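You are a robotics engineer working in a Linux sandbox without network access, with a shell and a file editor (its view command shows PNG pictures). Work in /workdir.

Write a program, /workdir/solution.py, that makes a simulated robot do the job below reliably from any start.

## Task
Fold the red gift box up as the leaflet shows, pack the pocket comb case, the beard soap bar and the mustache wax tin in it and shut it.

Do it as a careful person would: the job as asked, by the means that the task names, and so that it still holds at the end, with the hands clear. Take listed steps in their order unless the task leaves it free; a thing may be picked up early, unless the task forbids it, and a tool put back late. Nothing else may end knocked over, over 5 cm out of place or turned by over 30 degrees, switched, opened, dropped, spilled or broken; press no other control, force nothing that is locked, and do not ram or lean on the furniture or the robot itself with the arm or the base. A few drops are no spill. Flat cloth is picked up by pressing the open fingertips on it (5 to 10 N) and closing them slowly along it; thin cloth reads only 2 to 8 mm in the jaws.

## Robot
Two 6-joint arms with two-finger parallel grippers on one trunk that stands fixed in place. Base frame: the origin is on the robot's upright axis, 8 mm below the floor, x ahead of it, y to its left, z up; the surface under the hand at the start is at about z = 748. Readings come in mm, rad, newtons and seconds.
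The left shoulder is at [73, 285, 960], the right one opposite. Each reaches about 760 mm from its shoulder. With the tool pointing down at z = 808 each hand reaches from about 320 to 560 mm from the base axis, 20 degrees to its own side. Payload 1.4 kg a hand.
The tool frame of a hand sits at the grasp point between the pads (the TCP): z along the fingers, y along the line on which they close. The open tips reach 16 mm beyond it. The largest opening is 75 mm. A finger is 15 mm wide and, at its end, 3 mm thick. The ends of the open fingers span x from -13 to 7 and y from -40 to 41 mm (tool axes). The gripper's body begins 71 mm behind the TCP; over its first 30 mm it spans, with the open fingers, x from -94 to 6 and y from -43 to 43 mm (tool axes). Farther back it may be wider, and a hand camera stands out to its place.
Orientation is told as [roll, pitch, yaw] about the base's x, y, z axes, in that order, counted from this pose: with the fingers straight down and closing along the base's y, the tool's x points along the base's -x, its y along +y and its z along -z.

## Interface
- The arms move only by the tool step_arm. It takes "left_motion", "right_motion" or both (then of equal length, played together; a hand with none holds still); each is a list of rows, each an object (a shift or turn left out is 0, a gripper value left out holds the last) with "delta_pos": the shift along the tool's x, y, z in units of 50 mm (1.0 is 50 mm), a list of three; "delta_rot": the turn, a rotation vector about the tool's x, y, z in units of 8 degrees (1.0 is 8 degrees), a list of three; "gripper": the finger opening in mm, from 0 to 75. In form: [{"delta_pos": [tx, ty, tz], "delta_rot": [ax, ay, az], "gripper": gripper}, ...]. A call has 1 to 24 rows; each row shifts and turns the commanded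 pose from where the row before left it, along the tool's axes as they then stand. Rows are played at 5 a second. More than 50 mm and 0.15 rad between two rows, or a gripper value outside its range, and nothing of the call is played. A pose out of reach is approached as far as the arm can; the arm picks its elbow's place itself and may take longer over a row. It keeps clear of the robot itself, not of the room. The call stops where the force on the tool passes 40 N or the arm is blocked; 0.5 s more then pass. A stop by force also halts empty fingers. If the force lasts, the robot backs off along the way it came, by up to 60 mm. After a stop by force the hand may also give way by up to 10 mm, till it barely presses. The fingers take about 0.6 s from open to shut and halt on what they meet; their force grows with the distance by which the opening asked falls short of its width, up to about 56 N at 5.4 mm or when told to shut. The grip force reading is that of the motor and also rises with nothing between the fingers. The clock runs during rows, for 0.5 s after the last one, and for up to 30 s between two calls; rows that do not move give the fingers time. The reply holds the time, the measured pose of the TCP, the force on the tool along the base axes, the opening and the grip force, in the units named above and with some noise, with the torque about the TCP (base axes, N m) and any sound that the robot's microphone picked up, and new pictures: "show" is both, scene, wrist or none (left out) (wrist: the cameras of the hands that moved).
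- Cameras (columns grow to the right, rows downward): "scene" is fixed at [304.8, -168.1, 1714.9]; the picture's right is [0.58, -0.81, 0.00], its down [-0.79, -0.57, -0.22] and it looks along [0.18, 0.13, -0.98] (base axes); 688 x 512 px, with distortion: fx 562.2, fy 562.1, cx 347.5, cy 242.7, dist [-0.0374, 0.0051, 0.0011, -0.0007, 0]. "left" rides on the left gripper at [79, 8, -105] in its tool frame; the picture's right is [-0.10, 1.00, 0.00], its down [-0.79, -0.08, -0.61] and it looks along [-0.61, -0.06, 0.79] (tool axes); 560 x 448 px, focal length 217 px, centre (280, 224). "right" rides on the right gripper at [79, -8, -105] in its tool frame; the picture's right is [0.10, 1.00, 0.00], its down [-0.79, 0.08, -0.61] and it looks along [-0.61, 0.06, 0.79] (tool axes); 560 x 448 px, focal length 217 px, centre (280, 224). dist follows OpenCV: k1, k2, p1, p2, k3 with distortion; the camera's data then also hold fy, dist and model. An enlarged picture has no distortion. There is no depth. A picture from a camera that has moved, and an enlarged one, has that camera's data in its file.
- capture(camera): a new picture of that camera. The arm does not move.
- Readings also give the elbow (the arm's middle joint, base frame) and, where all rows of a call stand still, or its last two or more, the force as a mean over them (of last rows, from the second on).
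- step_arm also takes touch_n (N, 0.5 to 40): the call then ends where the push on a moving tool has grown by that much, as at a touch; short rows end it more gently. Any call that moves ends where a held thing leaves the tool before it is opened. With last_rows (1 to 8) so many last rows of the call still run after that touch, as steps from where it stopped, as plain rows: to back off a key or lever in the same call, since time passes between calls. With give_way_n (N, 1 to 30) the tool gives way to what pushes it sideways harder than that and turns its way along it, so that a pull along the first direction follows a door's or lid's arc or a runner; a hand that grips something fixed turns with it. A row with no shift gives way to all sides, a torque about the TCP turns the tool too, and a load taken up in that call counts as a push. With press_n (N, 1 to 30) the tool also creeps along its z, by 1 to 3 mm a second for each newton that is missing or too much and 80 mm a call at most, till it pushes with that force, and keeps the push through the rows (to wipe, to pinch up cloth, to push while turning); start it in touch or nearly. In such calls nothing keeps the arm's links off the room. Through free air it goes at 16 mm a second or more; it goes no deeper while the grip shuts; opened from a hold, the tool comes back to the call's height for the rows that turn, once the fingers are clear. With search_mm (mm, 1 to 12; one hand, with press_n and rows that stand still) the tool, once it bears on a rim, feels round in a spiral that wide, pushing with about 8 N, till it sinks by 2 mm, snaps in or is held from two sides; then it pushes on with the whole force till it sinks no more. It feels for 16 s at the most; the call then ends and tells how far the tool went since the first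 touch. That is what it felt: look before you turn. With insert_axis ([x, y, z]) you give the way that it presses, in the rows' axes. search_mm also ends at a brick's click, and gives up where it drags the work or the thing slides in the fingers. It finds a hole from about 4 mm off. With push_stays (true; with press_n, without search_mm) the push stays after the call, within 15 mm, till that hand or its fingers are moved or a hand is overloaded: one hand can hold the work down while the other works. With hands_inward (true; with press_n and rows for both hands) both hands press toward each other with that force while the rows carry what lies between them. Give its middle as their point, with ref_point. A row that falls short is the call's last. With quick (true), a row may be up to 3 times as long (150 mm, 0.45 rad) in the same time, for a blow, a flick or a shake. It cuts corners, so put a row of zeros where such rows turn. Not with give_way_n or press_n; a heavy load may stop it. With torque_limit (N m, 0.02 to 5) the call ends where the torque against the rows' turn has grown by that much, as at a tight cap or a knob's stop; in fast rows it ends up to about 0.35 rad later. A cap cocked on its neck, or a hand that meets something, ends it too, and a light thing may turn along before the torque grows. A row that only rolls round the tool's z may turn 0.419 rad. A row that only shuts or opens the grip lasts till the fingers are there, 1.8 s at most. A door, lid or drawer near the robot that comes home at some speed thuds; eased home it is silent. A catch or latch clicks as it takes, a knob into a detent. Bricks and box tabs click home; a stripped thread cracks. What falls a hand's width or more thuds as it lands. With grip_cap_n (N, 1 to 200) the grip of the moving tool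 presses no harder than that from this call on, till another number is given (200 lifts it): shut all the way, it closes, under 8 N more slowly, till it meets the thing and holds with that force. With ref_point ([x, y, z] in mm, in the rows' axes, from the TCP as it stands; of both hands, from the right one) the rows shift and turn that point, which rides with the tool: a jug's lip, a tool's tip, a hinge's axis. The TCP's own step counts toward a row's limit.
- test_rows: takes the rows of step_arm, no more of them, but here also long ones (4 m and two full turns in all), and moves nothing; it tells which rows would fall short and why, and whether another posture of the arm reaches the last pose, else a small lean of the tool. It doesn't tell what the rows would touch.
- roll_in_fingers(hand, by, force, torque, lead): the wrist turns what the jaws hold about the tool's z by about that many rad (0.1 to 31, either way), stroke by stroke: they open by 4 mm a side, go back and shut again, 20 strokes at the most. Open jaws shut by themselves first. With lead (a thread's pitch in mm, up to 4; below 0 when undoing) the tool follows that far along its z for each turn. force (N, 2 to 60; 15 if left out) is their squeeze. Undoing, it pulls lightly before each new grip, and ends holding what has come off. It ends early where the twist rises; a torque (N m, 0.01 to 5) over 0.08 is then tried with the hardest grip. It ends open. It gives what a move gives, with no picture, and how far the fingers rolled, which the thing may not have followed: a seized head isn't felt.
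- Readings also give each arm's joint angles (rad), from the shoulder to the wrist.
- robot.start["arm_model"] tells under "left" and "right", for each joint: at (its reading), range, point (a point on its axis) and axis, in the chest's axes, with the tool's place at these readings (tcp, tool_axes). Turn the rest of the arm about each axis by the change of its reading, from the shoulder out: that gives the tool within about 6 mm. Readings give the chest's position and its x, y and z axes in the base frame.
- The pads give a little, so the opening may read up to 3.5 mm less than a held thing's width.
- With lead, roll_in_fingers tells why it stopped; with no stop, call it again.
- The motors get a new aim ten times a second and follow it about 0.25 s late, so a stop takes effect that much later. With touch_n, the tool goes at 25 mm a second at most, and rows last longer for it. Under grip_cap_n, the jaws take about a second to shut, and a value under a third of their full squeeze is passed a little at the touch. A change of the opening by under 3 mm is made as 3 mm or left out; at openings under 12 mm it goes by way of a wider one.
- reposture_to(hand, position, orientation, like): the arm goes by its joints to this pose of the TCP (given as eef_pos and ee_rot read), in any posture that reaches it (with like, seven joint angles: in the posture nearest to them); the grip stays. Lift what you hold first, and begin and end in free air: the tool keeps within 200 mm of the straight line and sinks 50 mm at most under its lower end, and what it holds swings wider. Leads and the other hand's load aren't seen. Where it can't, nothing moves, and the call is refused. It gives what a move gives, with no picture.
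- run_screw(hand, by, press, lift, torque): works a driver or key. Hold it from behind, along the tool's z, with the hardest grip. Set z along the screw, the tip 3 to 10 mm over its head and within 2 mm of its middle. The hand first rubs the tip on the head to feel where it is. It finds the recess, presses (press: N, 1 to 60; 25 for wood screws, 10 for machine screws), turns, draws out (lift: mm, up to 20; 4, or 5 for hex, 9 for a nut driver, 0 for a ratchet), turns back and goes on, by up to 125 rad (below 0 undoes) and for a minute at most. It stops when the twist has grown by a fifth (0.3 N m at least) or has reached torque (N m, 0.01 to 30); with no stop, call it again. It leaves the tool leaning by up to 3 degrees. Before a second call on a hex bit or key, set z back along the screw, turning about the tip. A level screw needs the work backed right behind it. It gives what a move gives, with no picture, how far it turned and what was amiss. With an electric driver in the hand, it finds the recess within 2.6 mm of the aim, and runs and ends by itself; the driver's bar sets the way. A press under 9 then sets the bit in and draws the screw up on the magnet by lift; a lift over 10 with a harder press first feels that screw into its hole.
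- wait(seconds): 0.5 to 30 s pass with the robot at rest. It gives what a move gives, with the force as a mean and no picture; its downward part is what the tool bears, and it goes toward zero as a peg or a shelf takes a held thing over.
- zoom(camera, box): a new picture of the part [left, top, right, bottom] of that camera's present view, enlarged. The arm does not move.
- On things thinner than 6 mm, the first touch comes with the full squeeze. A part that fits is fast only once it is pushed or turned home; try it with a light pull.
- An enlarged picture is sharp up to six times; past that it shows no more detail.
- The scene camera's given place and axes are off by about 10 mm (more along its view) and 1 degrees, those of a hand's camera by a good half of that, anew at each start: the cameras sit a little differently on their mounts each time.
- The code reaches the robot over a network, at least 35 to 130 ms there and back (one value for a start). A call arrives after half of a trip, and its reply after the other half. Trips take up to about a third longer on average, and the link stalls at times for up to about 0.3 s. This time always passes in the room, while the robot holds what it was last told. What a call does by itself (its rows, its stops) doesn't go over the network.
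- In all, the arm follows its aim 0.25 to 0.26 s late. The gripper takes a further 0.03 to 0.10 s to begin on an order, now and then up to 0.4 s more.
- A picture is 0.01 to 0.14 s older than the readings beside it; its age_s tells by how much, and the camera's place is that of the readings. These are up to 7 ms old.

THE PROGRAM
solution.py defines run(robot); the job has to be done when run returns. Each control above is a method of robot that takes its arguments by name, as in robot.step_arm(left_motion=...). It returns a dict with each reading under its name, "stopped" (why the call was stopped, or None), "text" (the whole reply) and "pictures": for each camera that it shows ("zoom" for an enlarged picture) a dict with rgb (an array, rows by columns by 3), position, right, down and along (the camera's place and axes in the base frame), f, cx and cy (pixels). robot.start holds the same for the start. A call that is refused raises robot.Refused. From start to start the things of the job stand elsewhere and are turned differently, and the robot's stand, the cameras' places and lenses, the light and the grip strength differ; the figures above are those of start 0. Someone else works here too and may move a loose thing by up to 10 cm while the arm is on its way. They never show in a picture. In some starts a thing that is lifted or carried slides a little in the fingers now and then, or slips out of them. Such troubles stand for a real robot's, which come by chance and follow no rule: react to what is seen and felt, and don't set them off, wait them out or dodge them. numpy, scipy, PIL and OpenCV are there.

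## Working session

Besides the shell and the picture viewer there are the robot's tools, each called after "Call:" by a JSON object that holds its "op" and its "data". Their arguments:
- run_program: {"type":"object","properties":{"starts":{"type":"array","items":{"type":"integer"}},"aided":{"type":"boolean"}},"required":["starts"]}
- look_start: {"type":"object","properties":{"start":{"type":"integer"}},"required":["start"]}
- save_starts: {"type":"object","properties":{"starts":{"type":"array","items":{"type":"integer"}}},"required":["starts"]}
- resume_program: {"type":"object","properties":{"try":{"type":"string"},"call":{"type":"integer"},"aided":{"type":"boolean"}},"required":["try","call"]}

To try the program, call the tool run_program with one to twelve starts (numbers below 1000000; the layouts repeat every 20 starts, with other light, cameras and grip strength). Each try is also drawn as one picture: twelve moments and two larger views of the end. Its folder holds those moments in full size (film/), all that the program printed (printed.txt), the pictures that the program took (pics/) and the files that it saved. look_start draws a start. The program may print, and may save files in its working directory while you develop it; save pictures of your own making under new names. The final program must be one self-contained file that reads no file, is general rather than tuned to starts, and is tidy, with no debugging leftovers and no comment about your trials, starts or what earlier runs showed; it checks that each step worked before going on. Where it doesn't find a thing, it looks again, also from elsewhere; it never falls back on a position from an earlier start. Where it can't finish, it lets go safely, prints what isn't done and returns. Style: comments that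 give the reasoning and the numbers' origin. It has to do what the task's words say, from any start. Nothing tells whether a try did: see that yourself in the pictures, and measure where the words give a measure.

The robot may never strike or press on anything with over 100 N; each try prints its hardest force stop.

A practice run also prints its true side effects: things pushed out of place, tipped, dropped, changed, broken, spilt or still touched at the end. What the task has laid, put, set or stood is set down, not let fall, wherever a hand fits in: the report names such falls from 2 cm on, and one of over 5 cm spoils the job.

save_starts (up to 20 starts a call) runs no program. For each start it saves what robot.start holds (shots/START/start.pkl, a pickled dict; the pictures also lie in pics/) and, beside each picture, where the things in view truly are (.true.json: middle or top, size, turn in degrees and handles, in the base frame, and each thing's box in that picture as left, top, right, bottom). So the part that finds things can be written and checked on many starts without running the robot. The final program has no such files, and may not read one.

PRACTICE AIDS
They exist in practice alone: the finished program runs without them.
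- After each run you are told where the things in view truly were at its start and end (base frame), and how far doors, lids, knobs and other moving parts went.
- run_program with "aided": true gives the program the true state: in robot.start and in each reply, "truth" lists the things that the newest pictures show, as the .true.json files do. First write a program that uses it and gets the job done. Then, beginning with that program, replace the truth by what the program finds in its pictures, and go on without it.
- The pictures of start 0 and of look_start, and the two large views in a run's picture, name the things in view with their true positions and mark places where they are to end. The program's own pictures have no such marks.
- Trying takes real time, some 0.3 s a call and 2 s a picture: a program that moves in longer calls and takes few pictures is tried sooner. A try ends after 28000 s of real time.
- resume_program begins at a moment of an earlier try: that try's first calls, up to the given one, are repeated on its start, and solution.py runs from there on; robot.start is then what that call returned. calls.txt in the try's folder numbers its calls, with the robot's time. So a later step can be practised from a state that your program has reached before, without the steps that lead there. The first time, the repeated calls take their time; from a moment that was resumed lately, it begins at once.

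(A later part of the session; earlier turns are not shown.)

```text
truly, at the end (base frame, mm): red gift box middle [389.0, -2.0, 745.0], turned -92.0 degrees; red gift box inside top [393.0, -2.0, 746.0], turned -92.0 degrees; mustache wax tin middle [411.0, 44.0, 755.0], turned -22.0 degrees; red gift box left wall top middle [392.0, 85.0, 803.0], turned to 96.2 degrees (shut 90.0, open 0.0); red gift box right wall top middle [386.0, -88.0, 803.0], turned to 95.6 degrees (shut 90.0, open 0.0); red gift box left outer wall middle [392.0, 87.0, 774.0], turned to 89.6 degrees (shut 90.0, open 0.0); red gift box left lid wing middle [391.0, 78.0, 779.0], turned to 90.5 degrees (shut 90.0, open 0.0); red gift box left inner wall middle [392.0, 82.0, 774.0], turned to 83.8 degrees (shut 90.0, open 0.0); red gift box right outer wall middle [386.0, -90.0, 774.0], turned to 89.6 degrees (shut 90.0, open 0.0); red gift box right lid wing middle [386.0, -82.0, 779.0], turned to 89.8 degrees (shut 90.0, open 0.0); red gift box left back ear middle [423.0, 83.0, 772.0], turned to 89.5 degrees (shut 90.0, open 0.0); red gift box lid middle [389.0, -2.0, 801.0], turned to 91.0 degrees (shut 90.0, open 0.0); red gift box front wall middle [333.0, 0.0, 774.0], turned to 89.3 degrees (shut 90.0, open 0.0); red gift box tuck flap middle [335.0, 0.0, 773.0], turned to 88.5 degrees (shut 90.0, open 0.0); red gift box back wall middle [445.0, -4.0, 774.0], turned to 91.1 degrees (shut 90.0, open 0.0)
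truly, parts that move: red gift box left outer wall turns from 90 (shut) to 0 (open) degrees: -0 at the start, -0.3 to 90.5 on the way, 89.6 at the end; red gift box left wall top turns from 90 (shut) to 0 (open) degrees: 0 at the start, -0.8 to 103.2 on the way, 96.2 at the end; red gift box left front ear turns from 90 (shut) to 0 (open) degrees: -0 at the start, -37.1 to 155.8 on the way, 89.5 at the end; red gift box left inner wall turns from 90 (shut) to 0 (open) degrees: 0 at the start, 0 to 107.2 on the way, 83.8 at the end; red gift box left back ear turns from 90 (shut) to 0 (open) degrees: 0 at the start, -33.1 to 159 on the way, 89.5 at the end; red gift box front wall turns from 90 (shut) to 0 (open) degrees: 0 at the start, 0 to 154.8 on the way, 89.3 at the end; red gift box right inner wall turns from 90 (shut) to 0 (open) degrees: 0 at the start, -0.4 to 108.8 on the way, 84.3 at the end; red gift box back wall turns from 90 (shut) to 0 (open) degrees: -0 at the start, -0 to 153.5 on the way, 91.1 at the end
pack the soap bar: stopped in row 4 (right hand): the held thing left the tool; the commanded pose is now the measured one
The box is folded, packed and shut.

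start 235: the program ran to its end; ended at 1974 s after 1175 calls; force stops 0; side effects: none; picture: runs/161_start235/film.png
truly, at the start (base frame, mm): red gift box middle [421.0, 48.0, 744.0], turned 8.0 degrees; pocket comb case middle [533.0, -148.0, 751.0], turned 154.0 degrees; red gift box inside top [420.0, 52.0, 745.0], turned 8.0 degrees; beard soap bar middle [408.0, -253.0, 752.0], turned -169.0 degrees; mustache wax tin middle [220.0, 203.0, 752.0], turned 91.0 degrees; red gift box left back ear middle [300.0, 115.0, 744.0], turned to 0.0 degrees (shut 90.0, open 0.0); red gift box left wall top middle [273.0, 27.0, 744.0], turned to 0.0 degrees (shut 90.0, open 0.0); red gift box left inner wall middle [243.0, 23.0, 744.0], turned to 0.0 degrees (shut 90.0, open 0.0); red gift box left outer wall middle [304.0, 32.0, 744.0], turned to -0.0 degrees (shut 90.0, open 0.0); red gift box left lid wing middle [296.0, 203.0, 744.0], turned to 0.0 degrees (shut 90.0, open 0.0); red gift box left front ear middle [323.0, -50.0, 744.0], turned to -0.0 degrees (shut 90.0, open 0.0); red gift box back wall middle [409.0, 132.0, 744.0], turned to -0.0 degrees (shut 90.0, open 0.0); red gift box lid middle [397.0, 215.0, 744.0], turned to -0.0 degrees (shut 90.0, open 0.0); red gift box front wall middle [433.0, -36.0, 744.0], turned to 0.0 degrees (shut 90.0, open 0.0); red gift box tuck flap middle [386.0, 295.0, 744.0], turned to -0.0 degrees (shut 90.0, open 0.0); red gift box right back ear middle [519.0, 146.0, 744.0], turned to 0.0 degrees (shut 90.0, open 0.0)
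truly, at the end (base frame, mm): red gift box middle [395.0, -3.0, 744.0], turned -91.0 degrees; pocket comb case middle [381.0, -20.0, 753.0], turned -85.0 degrees; red gift box inside top [399.0, -3.0, 745.0], turned -91.0 degrees; red gift box left wall top middle [397.0, 83.0, 802.0], turned to 96.1 degrees (shut 90.0, open 0.0); red gift box right wall top middle [393.0, -89.0, 802.0], turned to 94.7 degrees (shut 90.0, open 0.0); red gift box right front ear middle [362.0, -89.0, 772.0], turned to 89.5 degrees (shut 90.0, open 0.0); red gift box left outer wall middle [397.0, 85.0, 773.0], turned to 89.6 degrees (shut 90.0, open 0.0); red gift box right outer wall middle [393.0, -92.0, 773.0], turned to 89.6 degrees (shut 90.0, open 0.0); red gift box left lid wing middle [397.0, 77.0, 778.0], turned to 90.4 degrees (shut 90.0, open 0.0); red gift box left inner wall middle [397.0, 81.0, 773.0], turned to 84.0 degrees (shut 90.0, open 0.0); red gift box right lid wing middle [393.0, -82.0, 778.0], turned to 92.2 degrees (shut 90.0, open 0.0); red gift box left back ear middle [428.0, 82.0, 771.0], turned to 89.7 degrees (shut 90.0, open 0.0); red gift box right back ear middle [424.0, -90.0, 771.0], turned to 89.5 degrees (shut 90.0, open 0.0); red gift box lid middle [396.0, -3.0, 800.0], turned to 91.1 degrees (shut 90.0, open 0.0); red gift box front wall middle [339.0, -2.0, 773.0], turned to 89.3 degrees (shut 90.0, open 0.0); red gift box tuck flap middle [341.0, -2.0, 772.0], turned to 88.4 degrees (shut 90.0, open 0.0)
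truly, parts that move: red gift box left back ear turns from 90 (shut) to 0 (open) degrees: 0 at the start, -33.1 to 159.7 on the way, 89.7 at the end; red gift box left wall top turns from 90 (shut) to 0 (open) degrees: 0 at the start, -0.9 to 102.6 on the way, 96.1 at the end; red gift box left inner wall turns from 90 (shut) to 0 (open) degrees: 0 at the start, 0 to 109.2 on the way, 84 at the end; red gift box left outer wall turns from 90 (shut) to 0 (open) degrees: -0 at the start, -0 to 90.5 on the way, 89.6 at the end; red gift box left lid wing turns from 90 (shut) to 0 (open) degrees: 0 at the start, -0.2 to 153 on the way, 90.4 at the end; red gift box left front ear turns from 90 (shut) to 0 (open) degrees: -0 at the start, -30.9 to 158.3 on the way, 89.5 at the end; red gift box back wall turns from 90 (shut) to 0 (open) degrees: -0 at the start, -0 to 154 on the way, 91 at the end; red gift box lid turns from 90 (shut) to 0 (open) degrees: -0 at the start, -3.1 to 91.1 on the way, 91.1 at the end
move the wax tin aside: the wax tin had to be drawn within reach
The box is folded, packed and shut.
```

View /workdir/runs/161_start200/film.png

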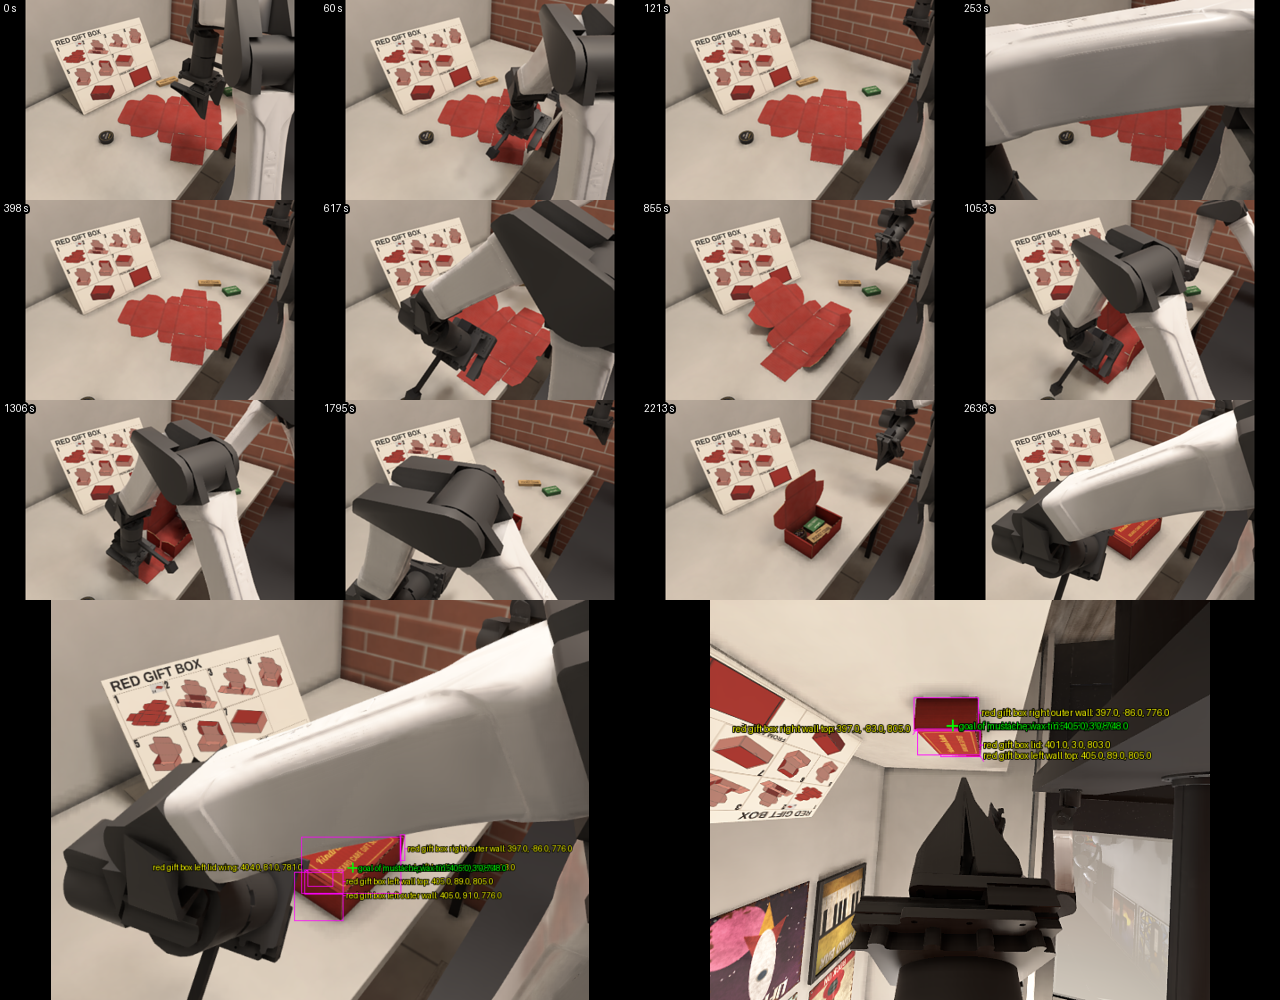

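```bash
cd /workdir/runs/161_start200; ls; ls pics | wc -l; ls pics | sed -n '1,6p;$p'; sed -n '300,306p' calls.txt | cut -c1-200; cat /workdir/src/pics.py
```

```text
calls.txt
film
film.png
pics
printed.txt
solution.py
420
000_left.json
000_left.png
000_right.json
000_right.png
000_scene.json
000_scene.png
990_zoom.png
300 589.3 s step_arm
301 590.6 s step_arm
302 591.4 s step_arm
303 592.1 s step_arm
304 593.0 s step_arm
305 593.7 s step_arm
306 595.2 s step_arm
# python3 pics.py run first last [cols] [scene only] : contact sheet of a plain try's pictures
import sys,glob,cv2,numpy as np,json
run,a,b=sys.argv[1],int(sys.argv[2]),int(sys.argv[3]); c=int(sys.argv[4]); ims=[]
for f in sorted(glob.glob(f'/workdir/runs/{run}/pics/*_zoom.png'),key=lambda f:int(f.split('/')[-1].split('_')[0])):
    n=int(f.split('/')[-1].split('_')[0]); i=cv2.imread(f)
    if a<=n<=b and (len(sys.argv)<6 or i.shape[1]>600):
        h,w=i.shape[:2]; i=i[h//6:-h//6,w//6:-w//6] if len(sys.argv)<6 else i
        i=cv2.resize(i,(1500//c,int(1500/c*.78)),interpolation=cv2.INTER_AREA); cv2.putText(i,str(n),(3,14),0,.5,(0,255,255),1); ims.append(i)
while len(ims)%c: ims.append(ims[0]*0)
cv2.imwrite('/workdir/v/a.png',np.vstack([np.hstack(ims[i:i+c]) for i in range(0,len(ims),c)]))
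```

```bash
cd /workdir/src; cat p6_fold.py
```

```text
# ---------------------------------------------------------------------------- folding

class Folder(Bench):
    """The single folds.  Each begins with both hands clear; `hand` folds and the other one holds.

    Points of touch are taken from the die cut, about 10 mm inside a free edge for the longest lever.
    The hand's leans keep its 100 mm wide body and its camera off the table, the card and the other hand.
    The angle `top` to which a crease is bent follows from sprung_back(), the waits from the card's creep.
    """

    def angle(self, hand, name):
        return self.folds[crease(hand, name)]

    def hold_flat(self, hand, point, R, force, jaws=0, clear=(0, 0, 28)):
        """Press card that lies on the table.  The hand lands gently before it bears down."""
        spot = aim((*point, 3), R, jaws=jaws)
        self.enter(hand, beside(spot, *clear))
        self.way_out[hand] = [beside(spot, *clear)]
        self.go(hand, beside(spot, z=25), beside(spot, z=7), step=12, exact=True)
        self.bear_down(hand, spot, force)
        return pressing(spot, force)

    def hold_side(self, hand, force):
        """Two spread fingertips on the flat side flap keep the box from turning."""
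        self.hold_flat(hand, (178, 0), facing(0, 35), force, 70, clear=(20, -8, 30))

    def hold_middle(self, hand):
        return self.hold_flat(hand, (28, 0), facing(0, 42), 20, 52)

    def hold_base(self, hand):
        return self.hold_flat(hand, (36, -7), facing(9, 28, 342), 12, clear=(26, -7, 72))

    def hold_wall(self, hand, force, v=-10, u=70, rock=20):
        """Lay the shut fingers across the top of a finished side wall."""
        spot = aim((u, v, 60), abreast(72, rock), jaws=0)
        if self.here(hand).pose[0, 3] > 200:
            self.enter(hand, beside(spot, 40, 0, 30))
        self.go(hand, beside(spot, 40, 0, 30), beside(spot, z=8), exact=True)
        self.way_out[hand] = [beside(spot, z=10), beside(spot, 60, -15 - v / 2, 24)]
        self.bear_down(hand, spot, force)

    def hold_corner(self, hand):
        """At the wall's front end the hand leaves room for the lid and for the other hand."""
        self.hold_wall(hand, 14, v=-42, u=73, rock=18)

    def hold_any_side(self, hand):
        if self.angle(hand, 'outer') > 60:
            self.hold_wall(hand, 10)
        else:
            self.hold_side(hand, 12)

    def bear_down(self, hand, spot, force):
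        self.go(hand, *[pressing(spot, 3)] * 3, step=3)
        if self.stray(hand)[2] < -7:
            raise Trouble('the holding hand has missed the box')
        self.go(hand, pressing(spot, force))

    def pop(self, hand, holder, edge, radius, start, top, duck=0):
        """Lift a flap off the table.  Nothing gets under flat card, so a pad is pushed against its
        cut edge and carries it up by friction, on an arc about the crease.  The very tip may lose
        the edge, but leaves it a little higher each time, till a stroke has a lasting hold.
        duck: how much farther the hand rocks toward the robot on its way, to pass the lid's wing."""
        # Rocking the hand puts the pad's corner lowest; near the trunk, the hand camera has less room for that.
        rock = np.interp(self.box[0, 3] + edge[1], (294, 312), (3, 11))

        def pad(out, up, push=0, down=0):
            R = abreast(6, rock + np.interp(-out, (3, 13), (0, duck)), -4)
            return aim((edge[0] + out, edge[1], up), R, (-push, 0, -down), 50, (6, -25, 0))

        def brace(push):    # the holder leans against the push, so that its soft joints stay put
            return holder._replace(force=holder.force - (.7 * push, 0, 0))

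        def stroke(push, angles, seconds):
            self.go(hand, pad(4, 6), step=15, exact=True)
            # Land 3 mm outside the edge and slide in; the table's friction takes 2.4 N of the push.
            self.go(hand, pad(3, 0, 0, 1), pad(3, 0, 0, 2.5), *[pad(3, 0, 0, 4)] * 2, *[pad(0, 0, 6.4, 4)] * 2,
                    pad(0, 0, push, 4), other=[holder] * 7 + [brace(4)] * 3 + [brace(push)], step=2)
            arc = [cos_sin(angle) for angle in angles]
            self.go(hand, *[pad(radius * (c - 1), radius * s, push * c, .8 * push * s) for c, s in arc], step=11)
            self.wait(seconds)
            held = self.stray(hand)[0] > -6     # without the edge, the pushing hand overshoots
            c, s = arc[-1]
            self.go(hand, pad(radius * (c - 1), .8 * radius * s), pad(10, .7 * radius * s), pad(10, 25), other=[holder])
            return held

        self.enter(hand, pad(8, 40))
        for _ in range(4):
            if start > 12 or stroke(6, (10, 20, 40), 3):
                break
        stroke(4, range(20, top + 1, 20), 7)
        self.go(hand, beside(pad(12, 60), 15))

    def pop_ear(self, hand, wall):
        """A long wall is too stiff to be lifted by friction, so its ear is bent up to serve as a handle."""
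        edge = 137.4, {'back': 76, 'front': -80}[wall]
        self.pop(hand, self.hold_middle(OTHER[hand]), edge, 51.4, self.angle(hand, wall + '_ear'), 60)

    def raise_wall(self, hand, wall):
        """Swing a long wall up by that handle, far enough for a finger to get behind it."""
        self.hold_middle(OTHER[hand])
        ear, away = wall + '_ear', {'back': 1, 'front': -1}[wall]
        start, bent = max(0, self.angle(hand, wall)), max(35, self.angle(hand, ear))
        top, force = {'back': (84, 5.5), 'front': (76, 3)}[wall]        # the back wall carries the lid

        def grip(angle, ear_angle=60, out=28, jaws=None, lift=0):
            # The hand turns only half as far as the wall; the ear pivots between the pads.
            on_ear = aim((86 + out, away * 94, 1), abreast(90, 0, away * angle / 2 + 6), spot=(0, 0, -12)).pose
            return Aim(panel(ear, **{wall: angle, ear: ear_angle}) @ on_ear, lift * hinge(wall, angle)[:3, 2], jaws)

        self.enter(hand, grip(start, bent, 82, 26))
        self.go(hand, grip(start, bent, 68), exact=True)
        self.go(hand, grip(start, bent + 12, 34, 20), step=8, exact=True)
        self.go(hand, *[grip(start, bent + 12, jaws=0)] * 9, grip_cap_n=12)
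        self.go(hand, grip(start), *[grip(angle, lift=force) for angle in np.linspace(start, top, 9)], step=8)
        self.wait(8)
        self.go(hand, grip(top - 10), grip(top - 20), *[grip(top - 20, jaws=24)] * 3, grip(top - 24, out=70), step=10)

    def flatten_ear(self, hand, wall):
        """Undo the handle, or it would prop the wall up.  Close to the wall's crease, which is as easily undone."""
        self.hold_side(OTHER[hand], 12)
        ear, away = wall + '_ear', {'back': 1, 'front': -1}[wall]
        start = self.angle(hand, ear) + 15

        def finger(angle):
            T = panel(ear, **{wall: self.angle(hand, wall), ear: angle})
            return aim(apply(T, (124, away * 76, 4)), facing(0, 15, 0), jaws=0, spot=(3, 0, 0))

        self.enter(hand, beside(finger(start), z=50))
        self.go(hand, finger(start), step=12, exact=True)
        self.go(hand, *map(finger, np.linspace(start, -4, 6)), step=5)
        self.wait(4)
        self.go(hand, finger(20), beside(finger(20), z=50))

    def stand_back(self, hand, top=156, force=7):
        """From behind, push the back wall over until its ears bear on the card below."""
        self.hold_side(OTHER[hand], 22)
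        start = min(self.angle(hand, 'back'), 70)

        def finger(angle, push=0, rock=0):
            c, s = cos_sin(angle)
            # Below the lid, or its crease would give.  Till the wall is upright the finger's thick part
            # does the pushing, and it has to pass under the wing, so the tip stays lower still.
            height = max(23, 49 * s - 4 * c - np.interp(angle, (95, 120), (11, 0)))
            R = abreast(np.interp(angle, (95, 125, 150), (69, 50, 40)), rock)
            return aim((71, 56 + 49 * c + 4 * s, height), R, (0, -push * s, push * c), 0, (3, 0, 0))

        self.enter(hand, aim((185, 100, 45), abreast(55, 8), jaws=0))
        self.go(hand, beside(finger(start), 78, 10), beside(finger(start), 0, 10))
        self.go(hand, *[finger(a, np.interp(a, (60, top - 18, top), (1, 2, force)))
                        for a in np.linspace(start, top, 15)], step=12)
        self.wait(10)
        back = [finger(a, rock=np.interp(a, (80, 130), (-14, 0))) for a in np.linspace(top - 11, 83, 5)]
        self.go(hand, *back, beside(back[-1], 85), aim((230, 45, 110), abreast(60, 10)), step=15)

    def stand_front(self, hand, top=156, force=7):
        self.hold_side(OTHER[hand], 22)
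        start, flip = min(self.angle(hand, 'front'), 70), np.diag([1., -1, 1])
        R = rz(270) @ flip @ abreast(15, 32) @ flip

        def finger(angle, push=0, gap=0):
            (c, s), (c_low, s_low) = cos_sin(angle), cos_sin(max(angle, 70))
            # The tip hangs 12 mm past the wall's edge.
            point = (62, -56 - 57.4 * c + 12 * c_low - 4 * s_low - gap, 57.4 * s - 12 * s_low - 4 * c_low)
            return aim(point, R, (0, push * s, push * c), 0)

        self.enter(hand, beside(finger(start, gap=22), z=38))
        self.go(hand, finger(start, gap=22), finger(start, gap=10), step=15, exact=True)
        self.go(hand, *[finger(a, np.interp(a, (top - 18, top), (2.5, force)))
                        for a in np.linspace(start + 2, top, 13)], step=8)
        self.wait(10)
        self.go(hand, *map(finger, np.linspace(top, 80, 6)[1:]), aim((80, -90, 100), R), step=10)

    def fold_back_ear(self, hand):
        """One stroke near the ear's end, ever lower on it, so that the wall is not levered open."""
        self.hold_side(OTHER[hand], 15)
        start, top = min(self.angle(hand, 'back_ear') - 5, 40), 158
        wall = min(self.angle(hand, 'back'), 90)
        postures = np.array([(265, 55, 355), (258, 56, 346), (244, 58, 333), (220, 58, 315)])

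        def finger(angle, gap=0, push=1, farthest=None):
            point = [np.interp(farthest or angle, (0, 90, top), track) for track in ((125, 128, 130), (77, 74, 68))]
            R = facing(*[np.interp(angle, (-22, 40, 95, top), column) for column in postures.T])
            return against('back_ear', dict(back=wall, back_ear=angle), point, R, gap, push)

        self.enter(hand, beside(finger(start, 9), 45, 0, 20))
        self.go(hand, beside(finger(start, 9), 30), finger(start, 9), step=12, exact=True)
        self.go(hand, *map(finger, np.linspace(start, 90, 7)[1:]), step=10)
        self.go(hand, *map(finger, np.linspace(90, top, 5)[1:]), step=10)
        self.wait(7)
        rest = sprung_back(top)
        off = finger(rest, 12, 0, top)
        self.go(hand, *[finger(top + part * (rest - top), 2 * part, 0, top) for part in (.25, .5, .75, 1)],
                off, beside(off, 60, 0, 20), step=10)

    def fold_front_ear(self, hand):
        """Shut fingers start the ear; then they open, and the second one backs the wall meanwhile."""
        self.hold_side(OTHER[hand], 15)
        start, top = 40 if self.angle(hand, 'front_ear') > 45 else -20, 156

        def touch(angle, R, gap, push):
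            point = np.interp(angle, (0, top), (126, 129)), np.interp(angle, (0, top), (-72, -68))
            return against('front_ear', dict(front=92, front_ear=angle), point, R, gap,
                           push * np.interp(angle, (100, 140), (1, .3)), FINGER * (1, -1, 1))

        def shut(angle, gap=0):
            R = facing(np.interp(angle, (40, 95), (349, 354)), 45, np.interp(angle, (-22, 95), (330, 340)))
            return touch(angle, R, gap, 1)

        def spread(angle, gap=0):
            camera = np.interp(angle, (40, 90), (352, 360))
            one = touch(angle, facing(camera, 44, camera + np.interp(angle, (100, 125), (0, 3))), gap, 1)
            to_wall = one.pose[1, 3] + 57 + np.interp(angle, (100, 130), (5, 0))
            jaws = 50 if angle < 100 else min(50, to_wall)
            return Aim(one.pose @ shift(0, jaws / 2, 0), one.force, jaws)

        self.enter(hand, beside(shut(start, 9), 45, 0, 25))
        self.go(hand, beside(shut(start, 9), 30, 0, 3), shut(start, 9), step=12, exact=True)
        self.go(hand, *map(shut, np.linspace(start, 95, 7)[1:]), step=10)
        self.go(hand, shut(75, 3), shut(55, 3), shut(42, 8), *[spread(42, 8)] * 3, step=10)
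        self.go(hand, *map(spread, (60, 80, 100)), step=10)
        self.go(hand, *map(spread, np.linspace(100, top, 7)[1:]), step=4)
        self.wait(7)
        rest = sprung_back(top)
        off = spread(rest, 12)
        self.go(hand, *[spread(top + part * (rest - top), 2 * part) for part in (.25, .5, .75, 1)],
                off, beside(off, 60, 0, 20), step=6)

    def pop_side(self, hand):
        self.pop(hand, self.hold_base(OTHER[hand]), (206.8, -13), 58, self.side_lift(hand), 80, duck=21)

    def side_bend(self, hand):
        """The ridge's two creases lie too close together for the cameras to tell them apart."""
        return self.angle(hand, 'top') + self.angle(hand, 'inner')

    def side_lift(self, hand):
        return self.angle(hand, 'outer') + self.side_bend(hand)

    def raise_side(self, hand):
        """Shut fingers go under the raised end like a wedge and swing it up until the outer wall stands.
        They bear close to its crease and keep to an arc about the wall's foot, or the end alone would fold over."""
        self.hold_base(OTHER[hand])
        bent = max(50, self.side_bend(hand))        # the wedge bends the end to its own slope

        def finger(outer, push=0):
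            T = panel('inner', outer=outer, top=8, inner=bent - 8)
            R = abreast(np.interp(outer, (0, 45), (51, 76)), 10)        # as flat as the table lets the wrist be
            return aim(apply(T, (168, -10, 0)), R, push * T[:3, 2], 0, (3, 2, 0))

        low = aim((218, -10, 10), abreast(51, 10), jaws=0)
        self.enter(hand, beside(low, 13, 0, 25))
        self.go(hand, low, step=12, exact=True)
        self.go(hand, *[finger(outer, 1.5) for outer in np.linspace(0, 86, 9)], step=6)
        self.wait(6)
        self.go(hand, *map(finger, (75, 60, 45)), beside(finger(45), 45), step=10)

    def crease_ridge(self, hand):
        """The side wall has two creases 5 mm apart.  The stiffer one gives only when the ridge is
        pressed hard from above, and without it the tabs cannot reach their slots."""
        def finger(outer, top, inner, inward=0, down=0, gap=0):
            point = apply(panel('inner', outer=outer, top=top, inner=inner), (175, -10, -1))
            return aim(point + (gap, 0, 0), abreast(76, 10), (-inward, 0, -down), 0, (3, -2, 0))

        bent = np.clip(self.side_bend(hand) - 15, 33, 70)
        self.enter(hand, finger(44, 8, bent, gap=25))
        self.go(hand, finger(44, 8, bent, gap=10), exact=True)
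        self.go(hand, *[finger(outer, 8, bent, .6) for outer in (44, 60, 70, 80, 88)], step=6)
        self.go(hand, finger(90, 15, max(bent, 50), 1.5, 1.5), finger(90, 20, 70, 1.5, 3), step=4)
        for force in (10, 15, 20, 25):
            if self.stray(hand)[2] < -18:
                raise Trouble('the finger has slipped off the ridge')
            self.go(hand, *[finger(90, 20, 70, 3, force)] * 2, step=4)
        self.wait(6)
        self.go(hand, finger(90, 20, 70, 1, 2), *[finger(outer, 20, 40) for outer in (88, 70, 50)],
                finger(50, 20, 30, gap=20), step=6)

    def roll_side(self, hand):
        """Pinch the inner wall down over the ears, then draw it down until its tabs click home."""
        def rear(outer, gap=0, push=0):     # the lower fingertip on the outer wall, the upper one over the flap's end
            point = apply(panel('outer', outer=outer), (130, -8, 0)) + (gap, 0, 0)
            R = abreast(np.interp(outer, (50, 90), (55, 45)), np.interp(outer, (50, 90), (24, 30)))
            return aim(point, R, (-push, 0, 0), 74, (4, -37, 0))

        def pinch(top, inner, down_inside, up_outside):
            a = apply(panel('inner', outer=89, top=top, inner=inner), (151 + down_inside, -5, 0))
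            b = apply(panel('outer', outer=89), (88.3 + up_outside, -5, 0))
            R = abreast(np.degrees(np.arctan2(a[2] - b[2], b[0] - a[0])), 33)
            return aim((a + b) / 2, R, (-1, 0, -.7), min(75, norm(b - a)), (4, 0, 0))

        self.enter(hand, beside(rear(46, 35), z=35))
        self.go(hand, rear(46, 5), step=15, exact=True)
        try:
            self.go(hand, *[rear(outer, push=1) for outer in (50, 60, 70, 80, 89)], step=6)
            for shape in (54, 16, 34, 38), (55, 40, 40, 34), (68, 48, 40, 32), (80, 56, 40, 28), (86, 62, 42, 22):
                self.go(hand, *[pinch(*shape)] * 3, step=3, turn=.05)
                if self.arms[hand].width > pinch(*shape).jaws + 10:
                    raise Trouble('the flap stands edgewise in the jaws')
            self.go(hand, astride(19, 0, 30), astride(18, -4, 25), step=3, turn=.05)
            for width in 20, 15, 10:        # the tabs scrape over the base here, so the grip is capped
                self.go(hand, *[astride(18, -4, width)] * 3, step=2, turn=.05, grip_cap_n=18)
            self.go(hand, *[astride(18, -4, 6, 0)] * 4, *[astride(18, 0, 6, 0)] * 2)
            self.draw_down(hand)
        finally:
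            # Out by the way in: a wall that has not latched springs open and would hang in rising jaws.
            self.go(hand, astride(34, 20, 74), *map(rear, (88, 70, 46)), beside(rear(46, 35), z=35),
                    step=10, grip_cap_n=200)

    def draw_down(self, hand):
        """A firm pinch carries the tabs past their slots; under a light one they drop in as the jaws slide down."""
        clicks = self.clicks
        for _ in range(3):
            self.go(hand, *[astride(18, 0, 6, 0)] * 8, grip_cap_n=3)
            for z in 12, 8:
                self.go(hand, *[astride(z, 0, 6, 0, 7)] * 4, step=.7)
            self.go(hand, astride(12, 0, 6, 0), *[astride(12, 0, 13)] * 3, astride(20, 0, 13), step=4)
            if self.clicks > clicks:
                break
        self.go(hand, *[astride(18, 0, 50)] * 3, step=4)

    def seat_side(self, hand):
        """For a wall that stays rolled over but has not clicked: draw it down again, then press on its ridge."""
        over = beside(astride(80, 0, 36), 14)
        self.enter(hand, over)
        self.go(hand, beside(over, z=-60), step=10, exact=True)
        self.go(hand, astride(20, 0, 13), step=3)
        self.draw_down(hand)
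        self.go(hand, beside(over, z=-55), over, self.gate(over), step=10, grip_cap_n=200)
        self.hold_wall(hand, 18)

    def latch_side(self, hand):
        self.hold_any_side(OTHER[hand])
        if self.angle(hand, 'outer') > 80:
            return self.seat_side(hand)
        if self.side_bend(hand) < 90:       # bent any farther, the flap would duck under the finger
            self.crease_ridge(hand)
        self.roll_side(hand)

    def fold_wing(self, hand):
        """The other hand steadies the upright lid by the tuck flap, which is still flat."""
        holder, start, top = OTHER[hand], min(self.angle(hand, 'wing'), 45), 153
        lid = dict(back=90, lid=0)

        def steady(u, z, jaws=None, down=0):
            return aim((u, 55, z), facing(0, 24), (0, 0, -down), jaws)

        def finger(angle, gap=0):
            R = facing(np.interp(angle, (0, 155), (360, 348)), 50, np.interp(angle, (0, 155), (362, 330)))
            return against('wing', dict(lid, wing=angle), (119, 188), R, gap, 1)

        self.swing({holder: steady(150, 215, 50), hand: beside(finger(start, 15), 70, 0, 20)})
        self.go(holder, steady(70, 205), steady(10, 203), other=[finger(start, 12)], exact=True)
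        self.way_out[holder] = [steady(10, 203, 40)] * 3 + [steady(70, 205), steady(150, 215)]
        self.go(holder, *[steady(10, 203, 0)] * 5, steady(10, 203, 0, 4))
        for angles in np.linspace(start, 50, 3), (70, 95), (115, 135, top):
            self.go(hand, *map(finger, angles), step=8)
        self.wait(7)
        rest = sprung_back(top)
        self.go(hand, *[finger(top + part * (rest - top), 2 * part) for part in (.25, .5, .75, 1)],
                finger(rest, 15), step=8)

    def fold_tuck(self, hand):
        """A push would bend the lid instead, so the nearly shut jaws twist the flap like a wrench.
        Once it is bent over, a finger can press it on from above."""
        self.hold_wall(OTHER[hand], 10, v=-30)
        top = 132

        def wrench(angle, up=10, jaws=4, lid=0):
            R = abreast(90, 0, np.interp(angle, (20, 80), (65, 90)))
            flap = panel('tuck', back=90, lid=lid, tuck=angle - lid)
            return Aim(flap @ pose(R, (0, 223.7 + up, 1)), np.zeros(3), jaws)

        def finger(angle, gap=0, down=2, farthest=None):
            R = rx(np.interp(farthest or angle, (60, 150), (5, 20))) @ facing(0, 25)
            return pressing(against('tuck', dict(back=90, tuck=angle), (0, 264.7), R, gap), down)

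        if self.angle(hand, 'tuck') < 40:
            self.swing({hand: beside(wrench(0, 75, 40), 140, -30)})
            self.go(hand, wrench(0, 68, 40), wrench(0, 10, 40), exact=True)
            self.go(hand, *[wrench(0)] * 3, *[wrench(a, lid=-a / 9) for a in (15, 30, 45, 60, 75, 86)])
            self.wait(7)
            self.go(hand, wrench(70, lid=-4), wrench(58), wrench(58, jaws=30), wrench(58, 75, 30),
                    beside(wrench(58, 75, 0), 0, 10, 25))
        else:
            self.enter(hand, finger(55, 25, 0))
        self.go(hand, finger(55, 25, 0), finger(55, 10, 0), exact=True)
        for angles in (55, 70, 85), (100, 115, top):
            self.go(hand, *map(finger, angles), step=8)
        self.wait(8)
        rest = sprung_back(top)
        self.go(hand, *[finger(a, 0, 0, top) for a in np.linspace(top, rest, 5)[1:]], finger(rest, 25, 0, top), step=8)

    @staticmethod
    def on_lid(angle, gap=0, forward=0, down=0):
        R = rx(np.interp(angle, (0, 45, 90), (-6, 0, 5))) @ facing(0, np.interp(angle, (0, 60), (45, 30)))
        return pressing(against('lid', dict(back=90, lid=angle), (-5, 202), R, gap), down, forward)

    def lower_lid(self, hand):
        """Bring the lid down until the tuck flap nearly meets the front wall; it springs back half way."""
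        start = min(self.angle(hand, 'lid'), 30)
        self.hold_corner(OTHER[hand])
        self.enter(hand, beside(self.on_lid(start, 8), z=50))
        self.go(hand, self.on_lid(start, 8), exact=True)
        self.go(hand, *[self.on_lid(a, 0, 2, 1) for a in np.linspace(start, 38, 4)], self.on_lid(50, 0, 1, 1), step=8)
        self.wait(6)
        self.go(hand, self.on_lid(40), self.on_lid(30), step=8)
        self.leave(OTHER[hand])     # it is in the wing's way; from here on the push is downward and holds the box
        self.go(hand, *[self.on_lid(a, down=1) for a in (42, 54, 65, 75, 83)], step=8)
        self.wait(8)
        self.go(hand, *map(self.on_lid, (70, 60, 50)), self.on_lid(50, 30), step=8)

    def tuck_in(self, hand):
        """The flap's end passes inside the front wall only while it is bent by more than 103 degrees.
        One hand stands behind the box; the other pinches flap and lid and leads both down."""
        lid, tuck, steerer = self.angle(hand, 'lid'), self.angle(hand, 'tuck'), OTHER[hand]

        def stop(gap, z=20, push=0):        # leaning back, the finger lies flat on the wall and clears the other hand
            return aim((-8, 65 + gap, z), rx(-16) @ facing(0, 39), (0, -push, 0), 0)

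        def rear(lid):
            return apply(panel('lid', back=90, lid=lid), (5, 193.7, -4))

        def pinch(front, lid, push=0):      # the front fingertip at that (v, z), the rear one on the lid
            a, b = np.r_[5, front], rear(lid)
            R = rx(np.degrees(np.arctan2(b[2] - a[2], b[1] - a[1]))) @ facing(0, 38)
            return aim((a + b) / 2, R, (0, push, 0), min(75, norm(b - a)))

        def press(lid):     # the rear finger alone; the front one passes outside the wall
            return aim(rear(lid), rx(10) @ facing(0, 38), (0, 0, -1), 56, (0, -28, 0))

        _, end, height = apply(panel('tuck', back=90, lid=lid, tuck=tuck), (5, 275.6, 0))
        over = pinch((end + 7, height + 23), lid - 8)
        self.enter(hand, stop(12, 110))
        self.go(hand, stop(8, 40), stop(4), step=15, exact=True)
        self.enter(steerer, beside(over, 40, 0, 40))
        self.go(steerer, over, exact=True)
        self.go(hand, stop(0), step=3)
        # At first the lid ducks instead of the flap bending, so the front finger goes down before it goes in.
        # Once the flap hangs steeply, the finger rises to carry its end over the wall.
        path = [(end + 8, 80, 51, 0), (end + 18, 86, 51, .5), (-47, 94, 48, 1), (-36, 99, 48, 1.5),
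                (-41, 86, 55, 2), (-43, 78, 61, 1.5), (-45, 69, 69, 1.5)]
        try:
            for v, z, angle, push in path:
                self.go(steerer, pinch((v, z), angle, push), other=[stop(0, push=max(1, push))], step=2, turn=.05)
                if self.arms[steerer].width > self.arms[steerer].goal.jaws + 7:
                    raise Trouble('the lid has slid up between the jaws')
            self.go(steerer, press(74), other=[stop(0)], step=3, turn=.05)
            self.go(steerer, press(86), step=3)
        finally:        # wide open, the jaws cannot take the box along
            loose = self.here(steerer)._replace(jaws=75)
            self.go(steerer, *[loose] * 3, beside(loose, *-75 * loose.pose[:3, 2]), other=[stop(10)])
            self.go(hand, stop(15, 108))

    def press_lid(self, hand):
        self.enter(hand, self.on_lid(70, 25))
        self.go(hand, self.on_lid(72, 4), exact=True)
        path = (75, 1), (80, 2), (85, 3), (90, 3), (90, 6)      # the flaps rub on the walls, harder toward the end
        self.go(hand, *[self.on_lid(angle, down=force) for angle, force in path], step=3)
        self.wait(8)
        # A shut lid's top is 58 mm up.  The fingertip tells that more finely than the cameras do.
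        self.lid_home = self.arms[hand].tip()[2, 3] - self.box[2, 3] < 62
        self.go(hand, self.on_lid(90), self.on_lid(90, 60), step=8)
```

```bash
cd /workdir/src; python3 - <<'E'
import glob,cv2,numpy as np,json,re
for run,out in (('161_start200','a'),('161_start210','b')):
    d=f'/workdir/runs/{run}'; T={int(l.split()[0]):float(l.split()[1]) for l in open(d+'/calls.txt') if l[0].isdigit()}
    ims=[];last=-99
    for f in sorted(glob.glob(d+'/pics/*_zoom.png'),key=lambda f:int(f.split('/')[-1].split('_')[0])):
        n=int(f.split('/')[-1].split('_')[0]); i=cv2.imread(f)
        if i.shape[1]>600 and n-last>6:
            last=n; i=cv2.resize(i,(166,126),interpolation=cv2.INTER_AREA); cv2.putText(i,'%d %ds'%(n,T.get(n,0)),(3,12),0,.42,(255,0,0),1); ims.append(i)
    c=9
    while len(ims)%c: ims.append(ims[0]*0)
    cv2.imwrite(f'/workdir/v/{out}.png',np.vstack([np.hstack(ims[i:i+c]) for i in range(0,len(ims),c)]))
E
```

```text
(no output)
```

View /workdir/v/a.png

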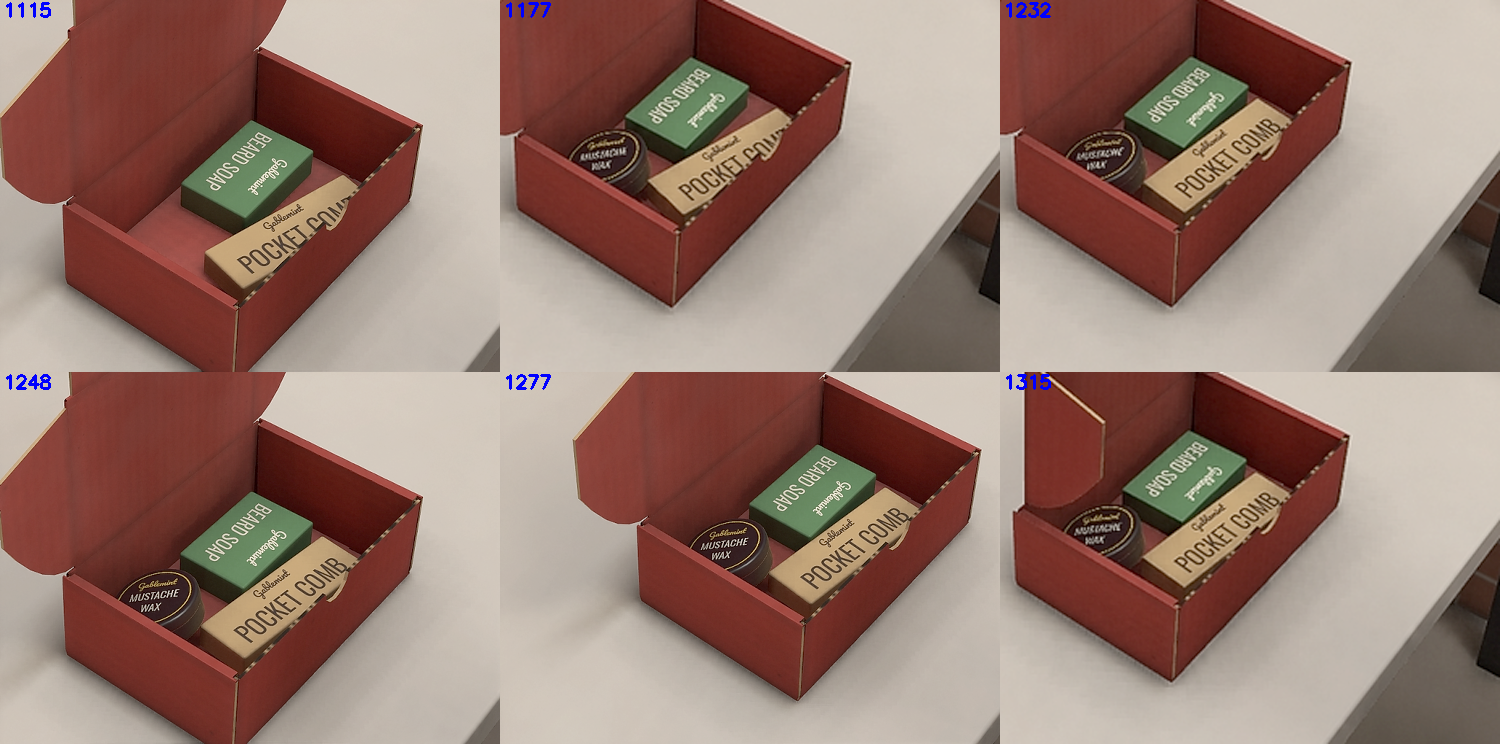

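View /workdir/v/b.png

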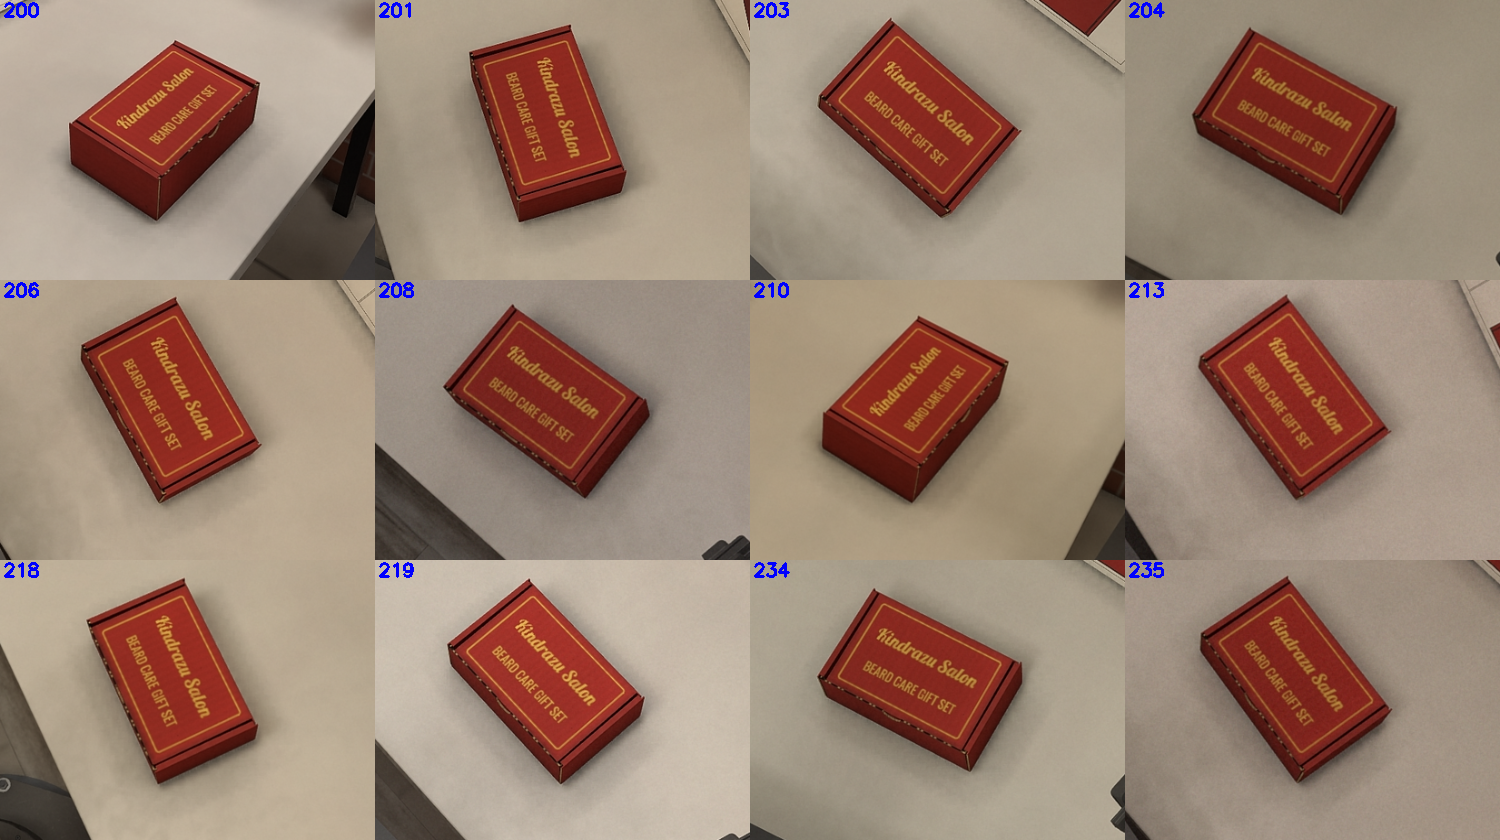

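```bash
cd /workdir/src; python3 - <<'E'
import glob,cv2,numpy as np
d='/workdir/runs/161_start200/pics/'
ims=[]
for n in (1115,1177,1232,1248,1277,1315):
    i=cv2.imread(d+f'{n}_zoom.png')
    if n in (1177,1232,1315):
        h,w=i.shape[:2]; i=i[int(h*.35):int(h*.8),int(w*.33):int(w*.78)]
    i=cv2.resize(i,(500,372),interpolation=cv2.INTER_CUBIC); i=np.uint8(255*(i/255)**.7); cv2.putText(i,str(n),(3,16),0,.6,(255,0,0),2); ims.append(i)
cv2.imwrite('/workdir/v/a.png',np.vstack([np.hstack(ims[:3]),np.hstack(ims[3:])]))
ims=[]
for r in sorted(glob.glob('/workdir/runs/161_*')):
    for f in sorted(glob.glob(r+'/pics/*_zoom.png'),key=lambda f:-int(f.split('/')[-1].split('_')[0])):
        i=cv2.imread(f)
        if i.shape[1]>600: break
    h,w=i.shape[:2]; i=cv2.resize(i[int(h*.25):int(h*.85),int(w*.23):int(w*.83)],(375,280)); cv2.putText(i,r[-3:],(3,16),0,.6,(255,0,0),2); ims.append(i)
cv2.imwrite('/workdir/v/b.png',np.vstack([np.hstack(ims[i:i+4]) for i in (0,4,8)]))
E
```

```text
(no output)
```

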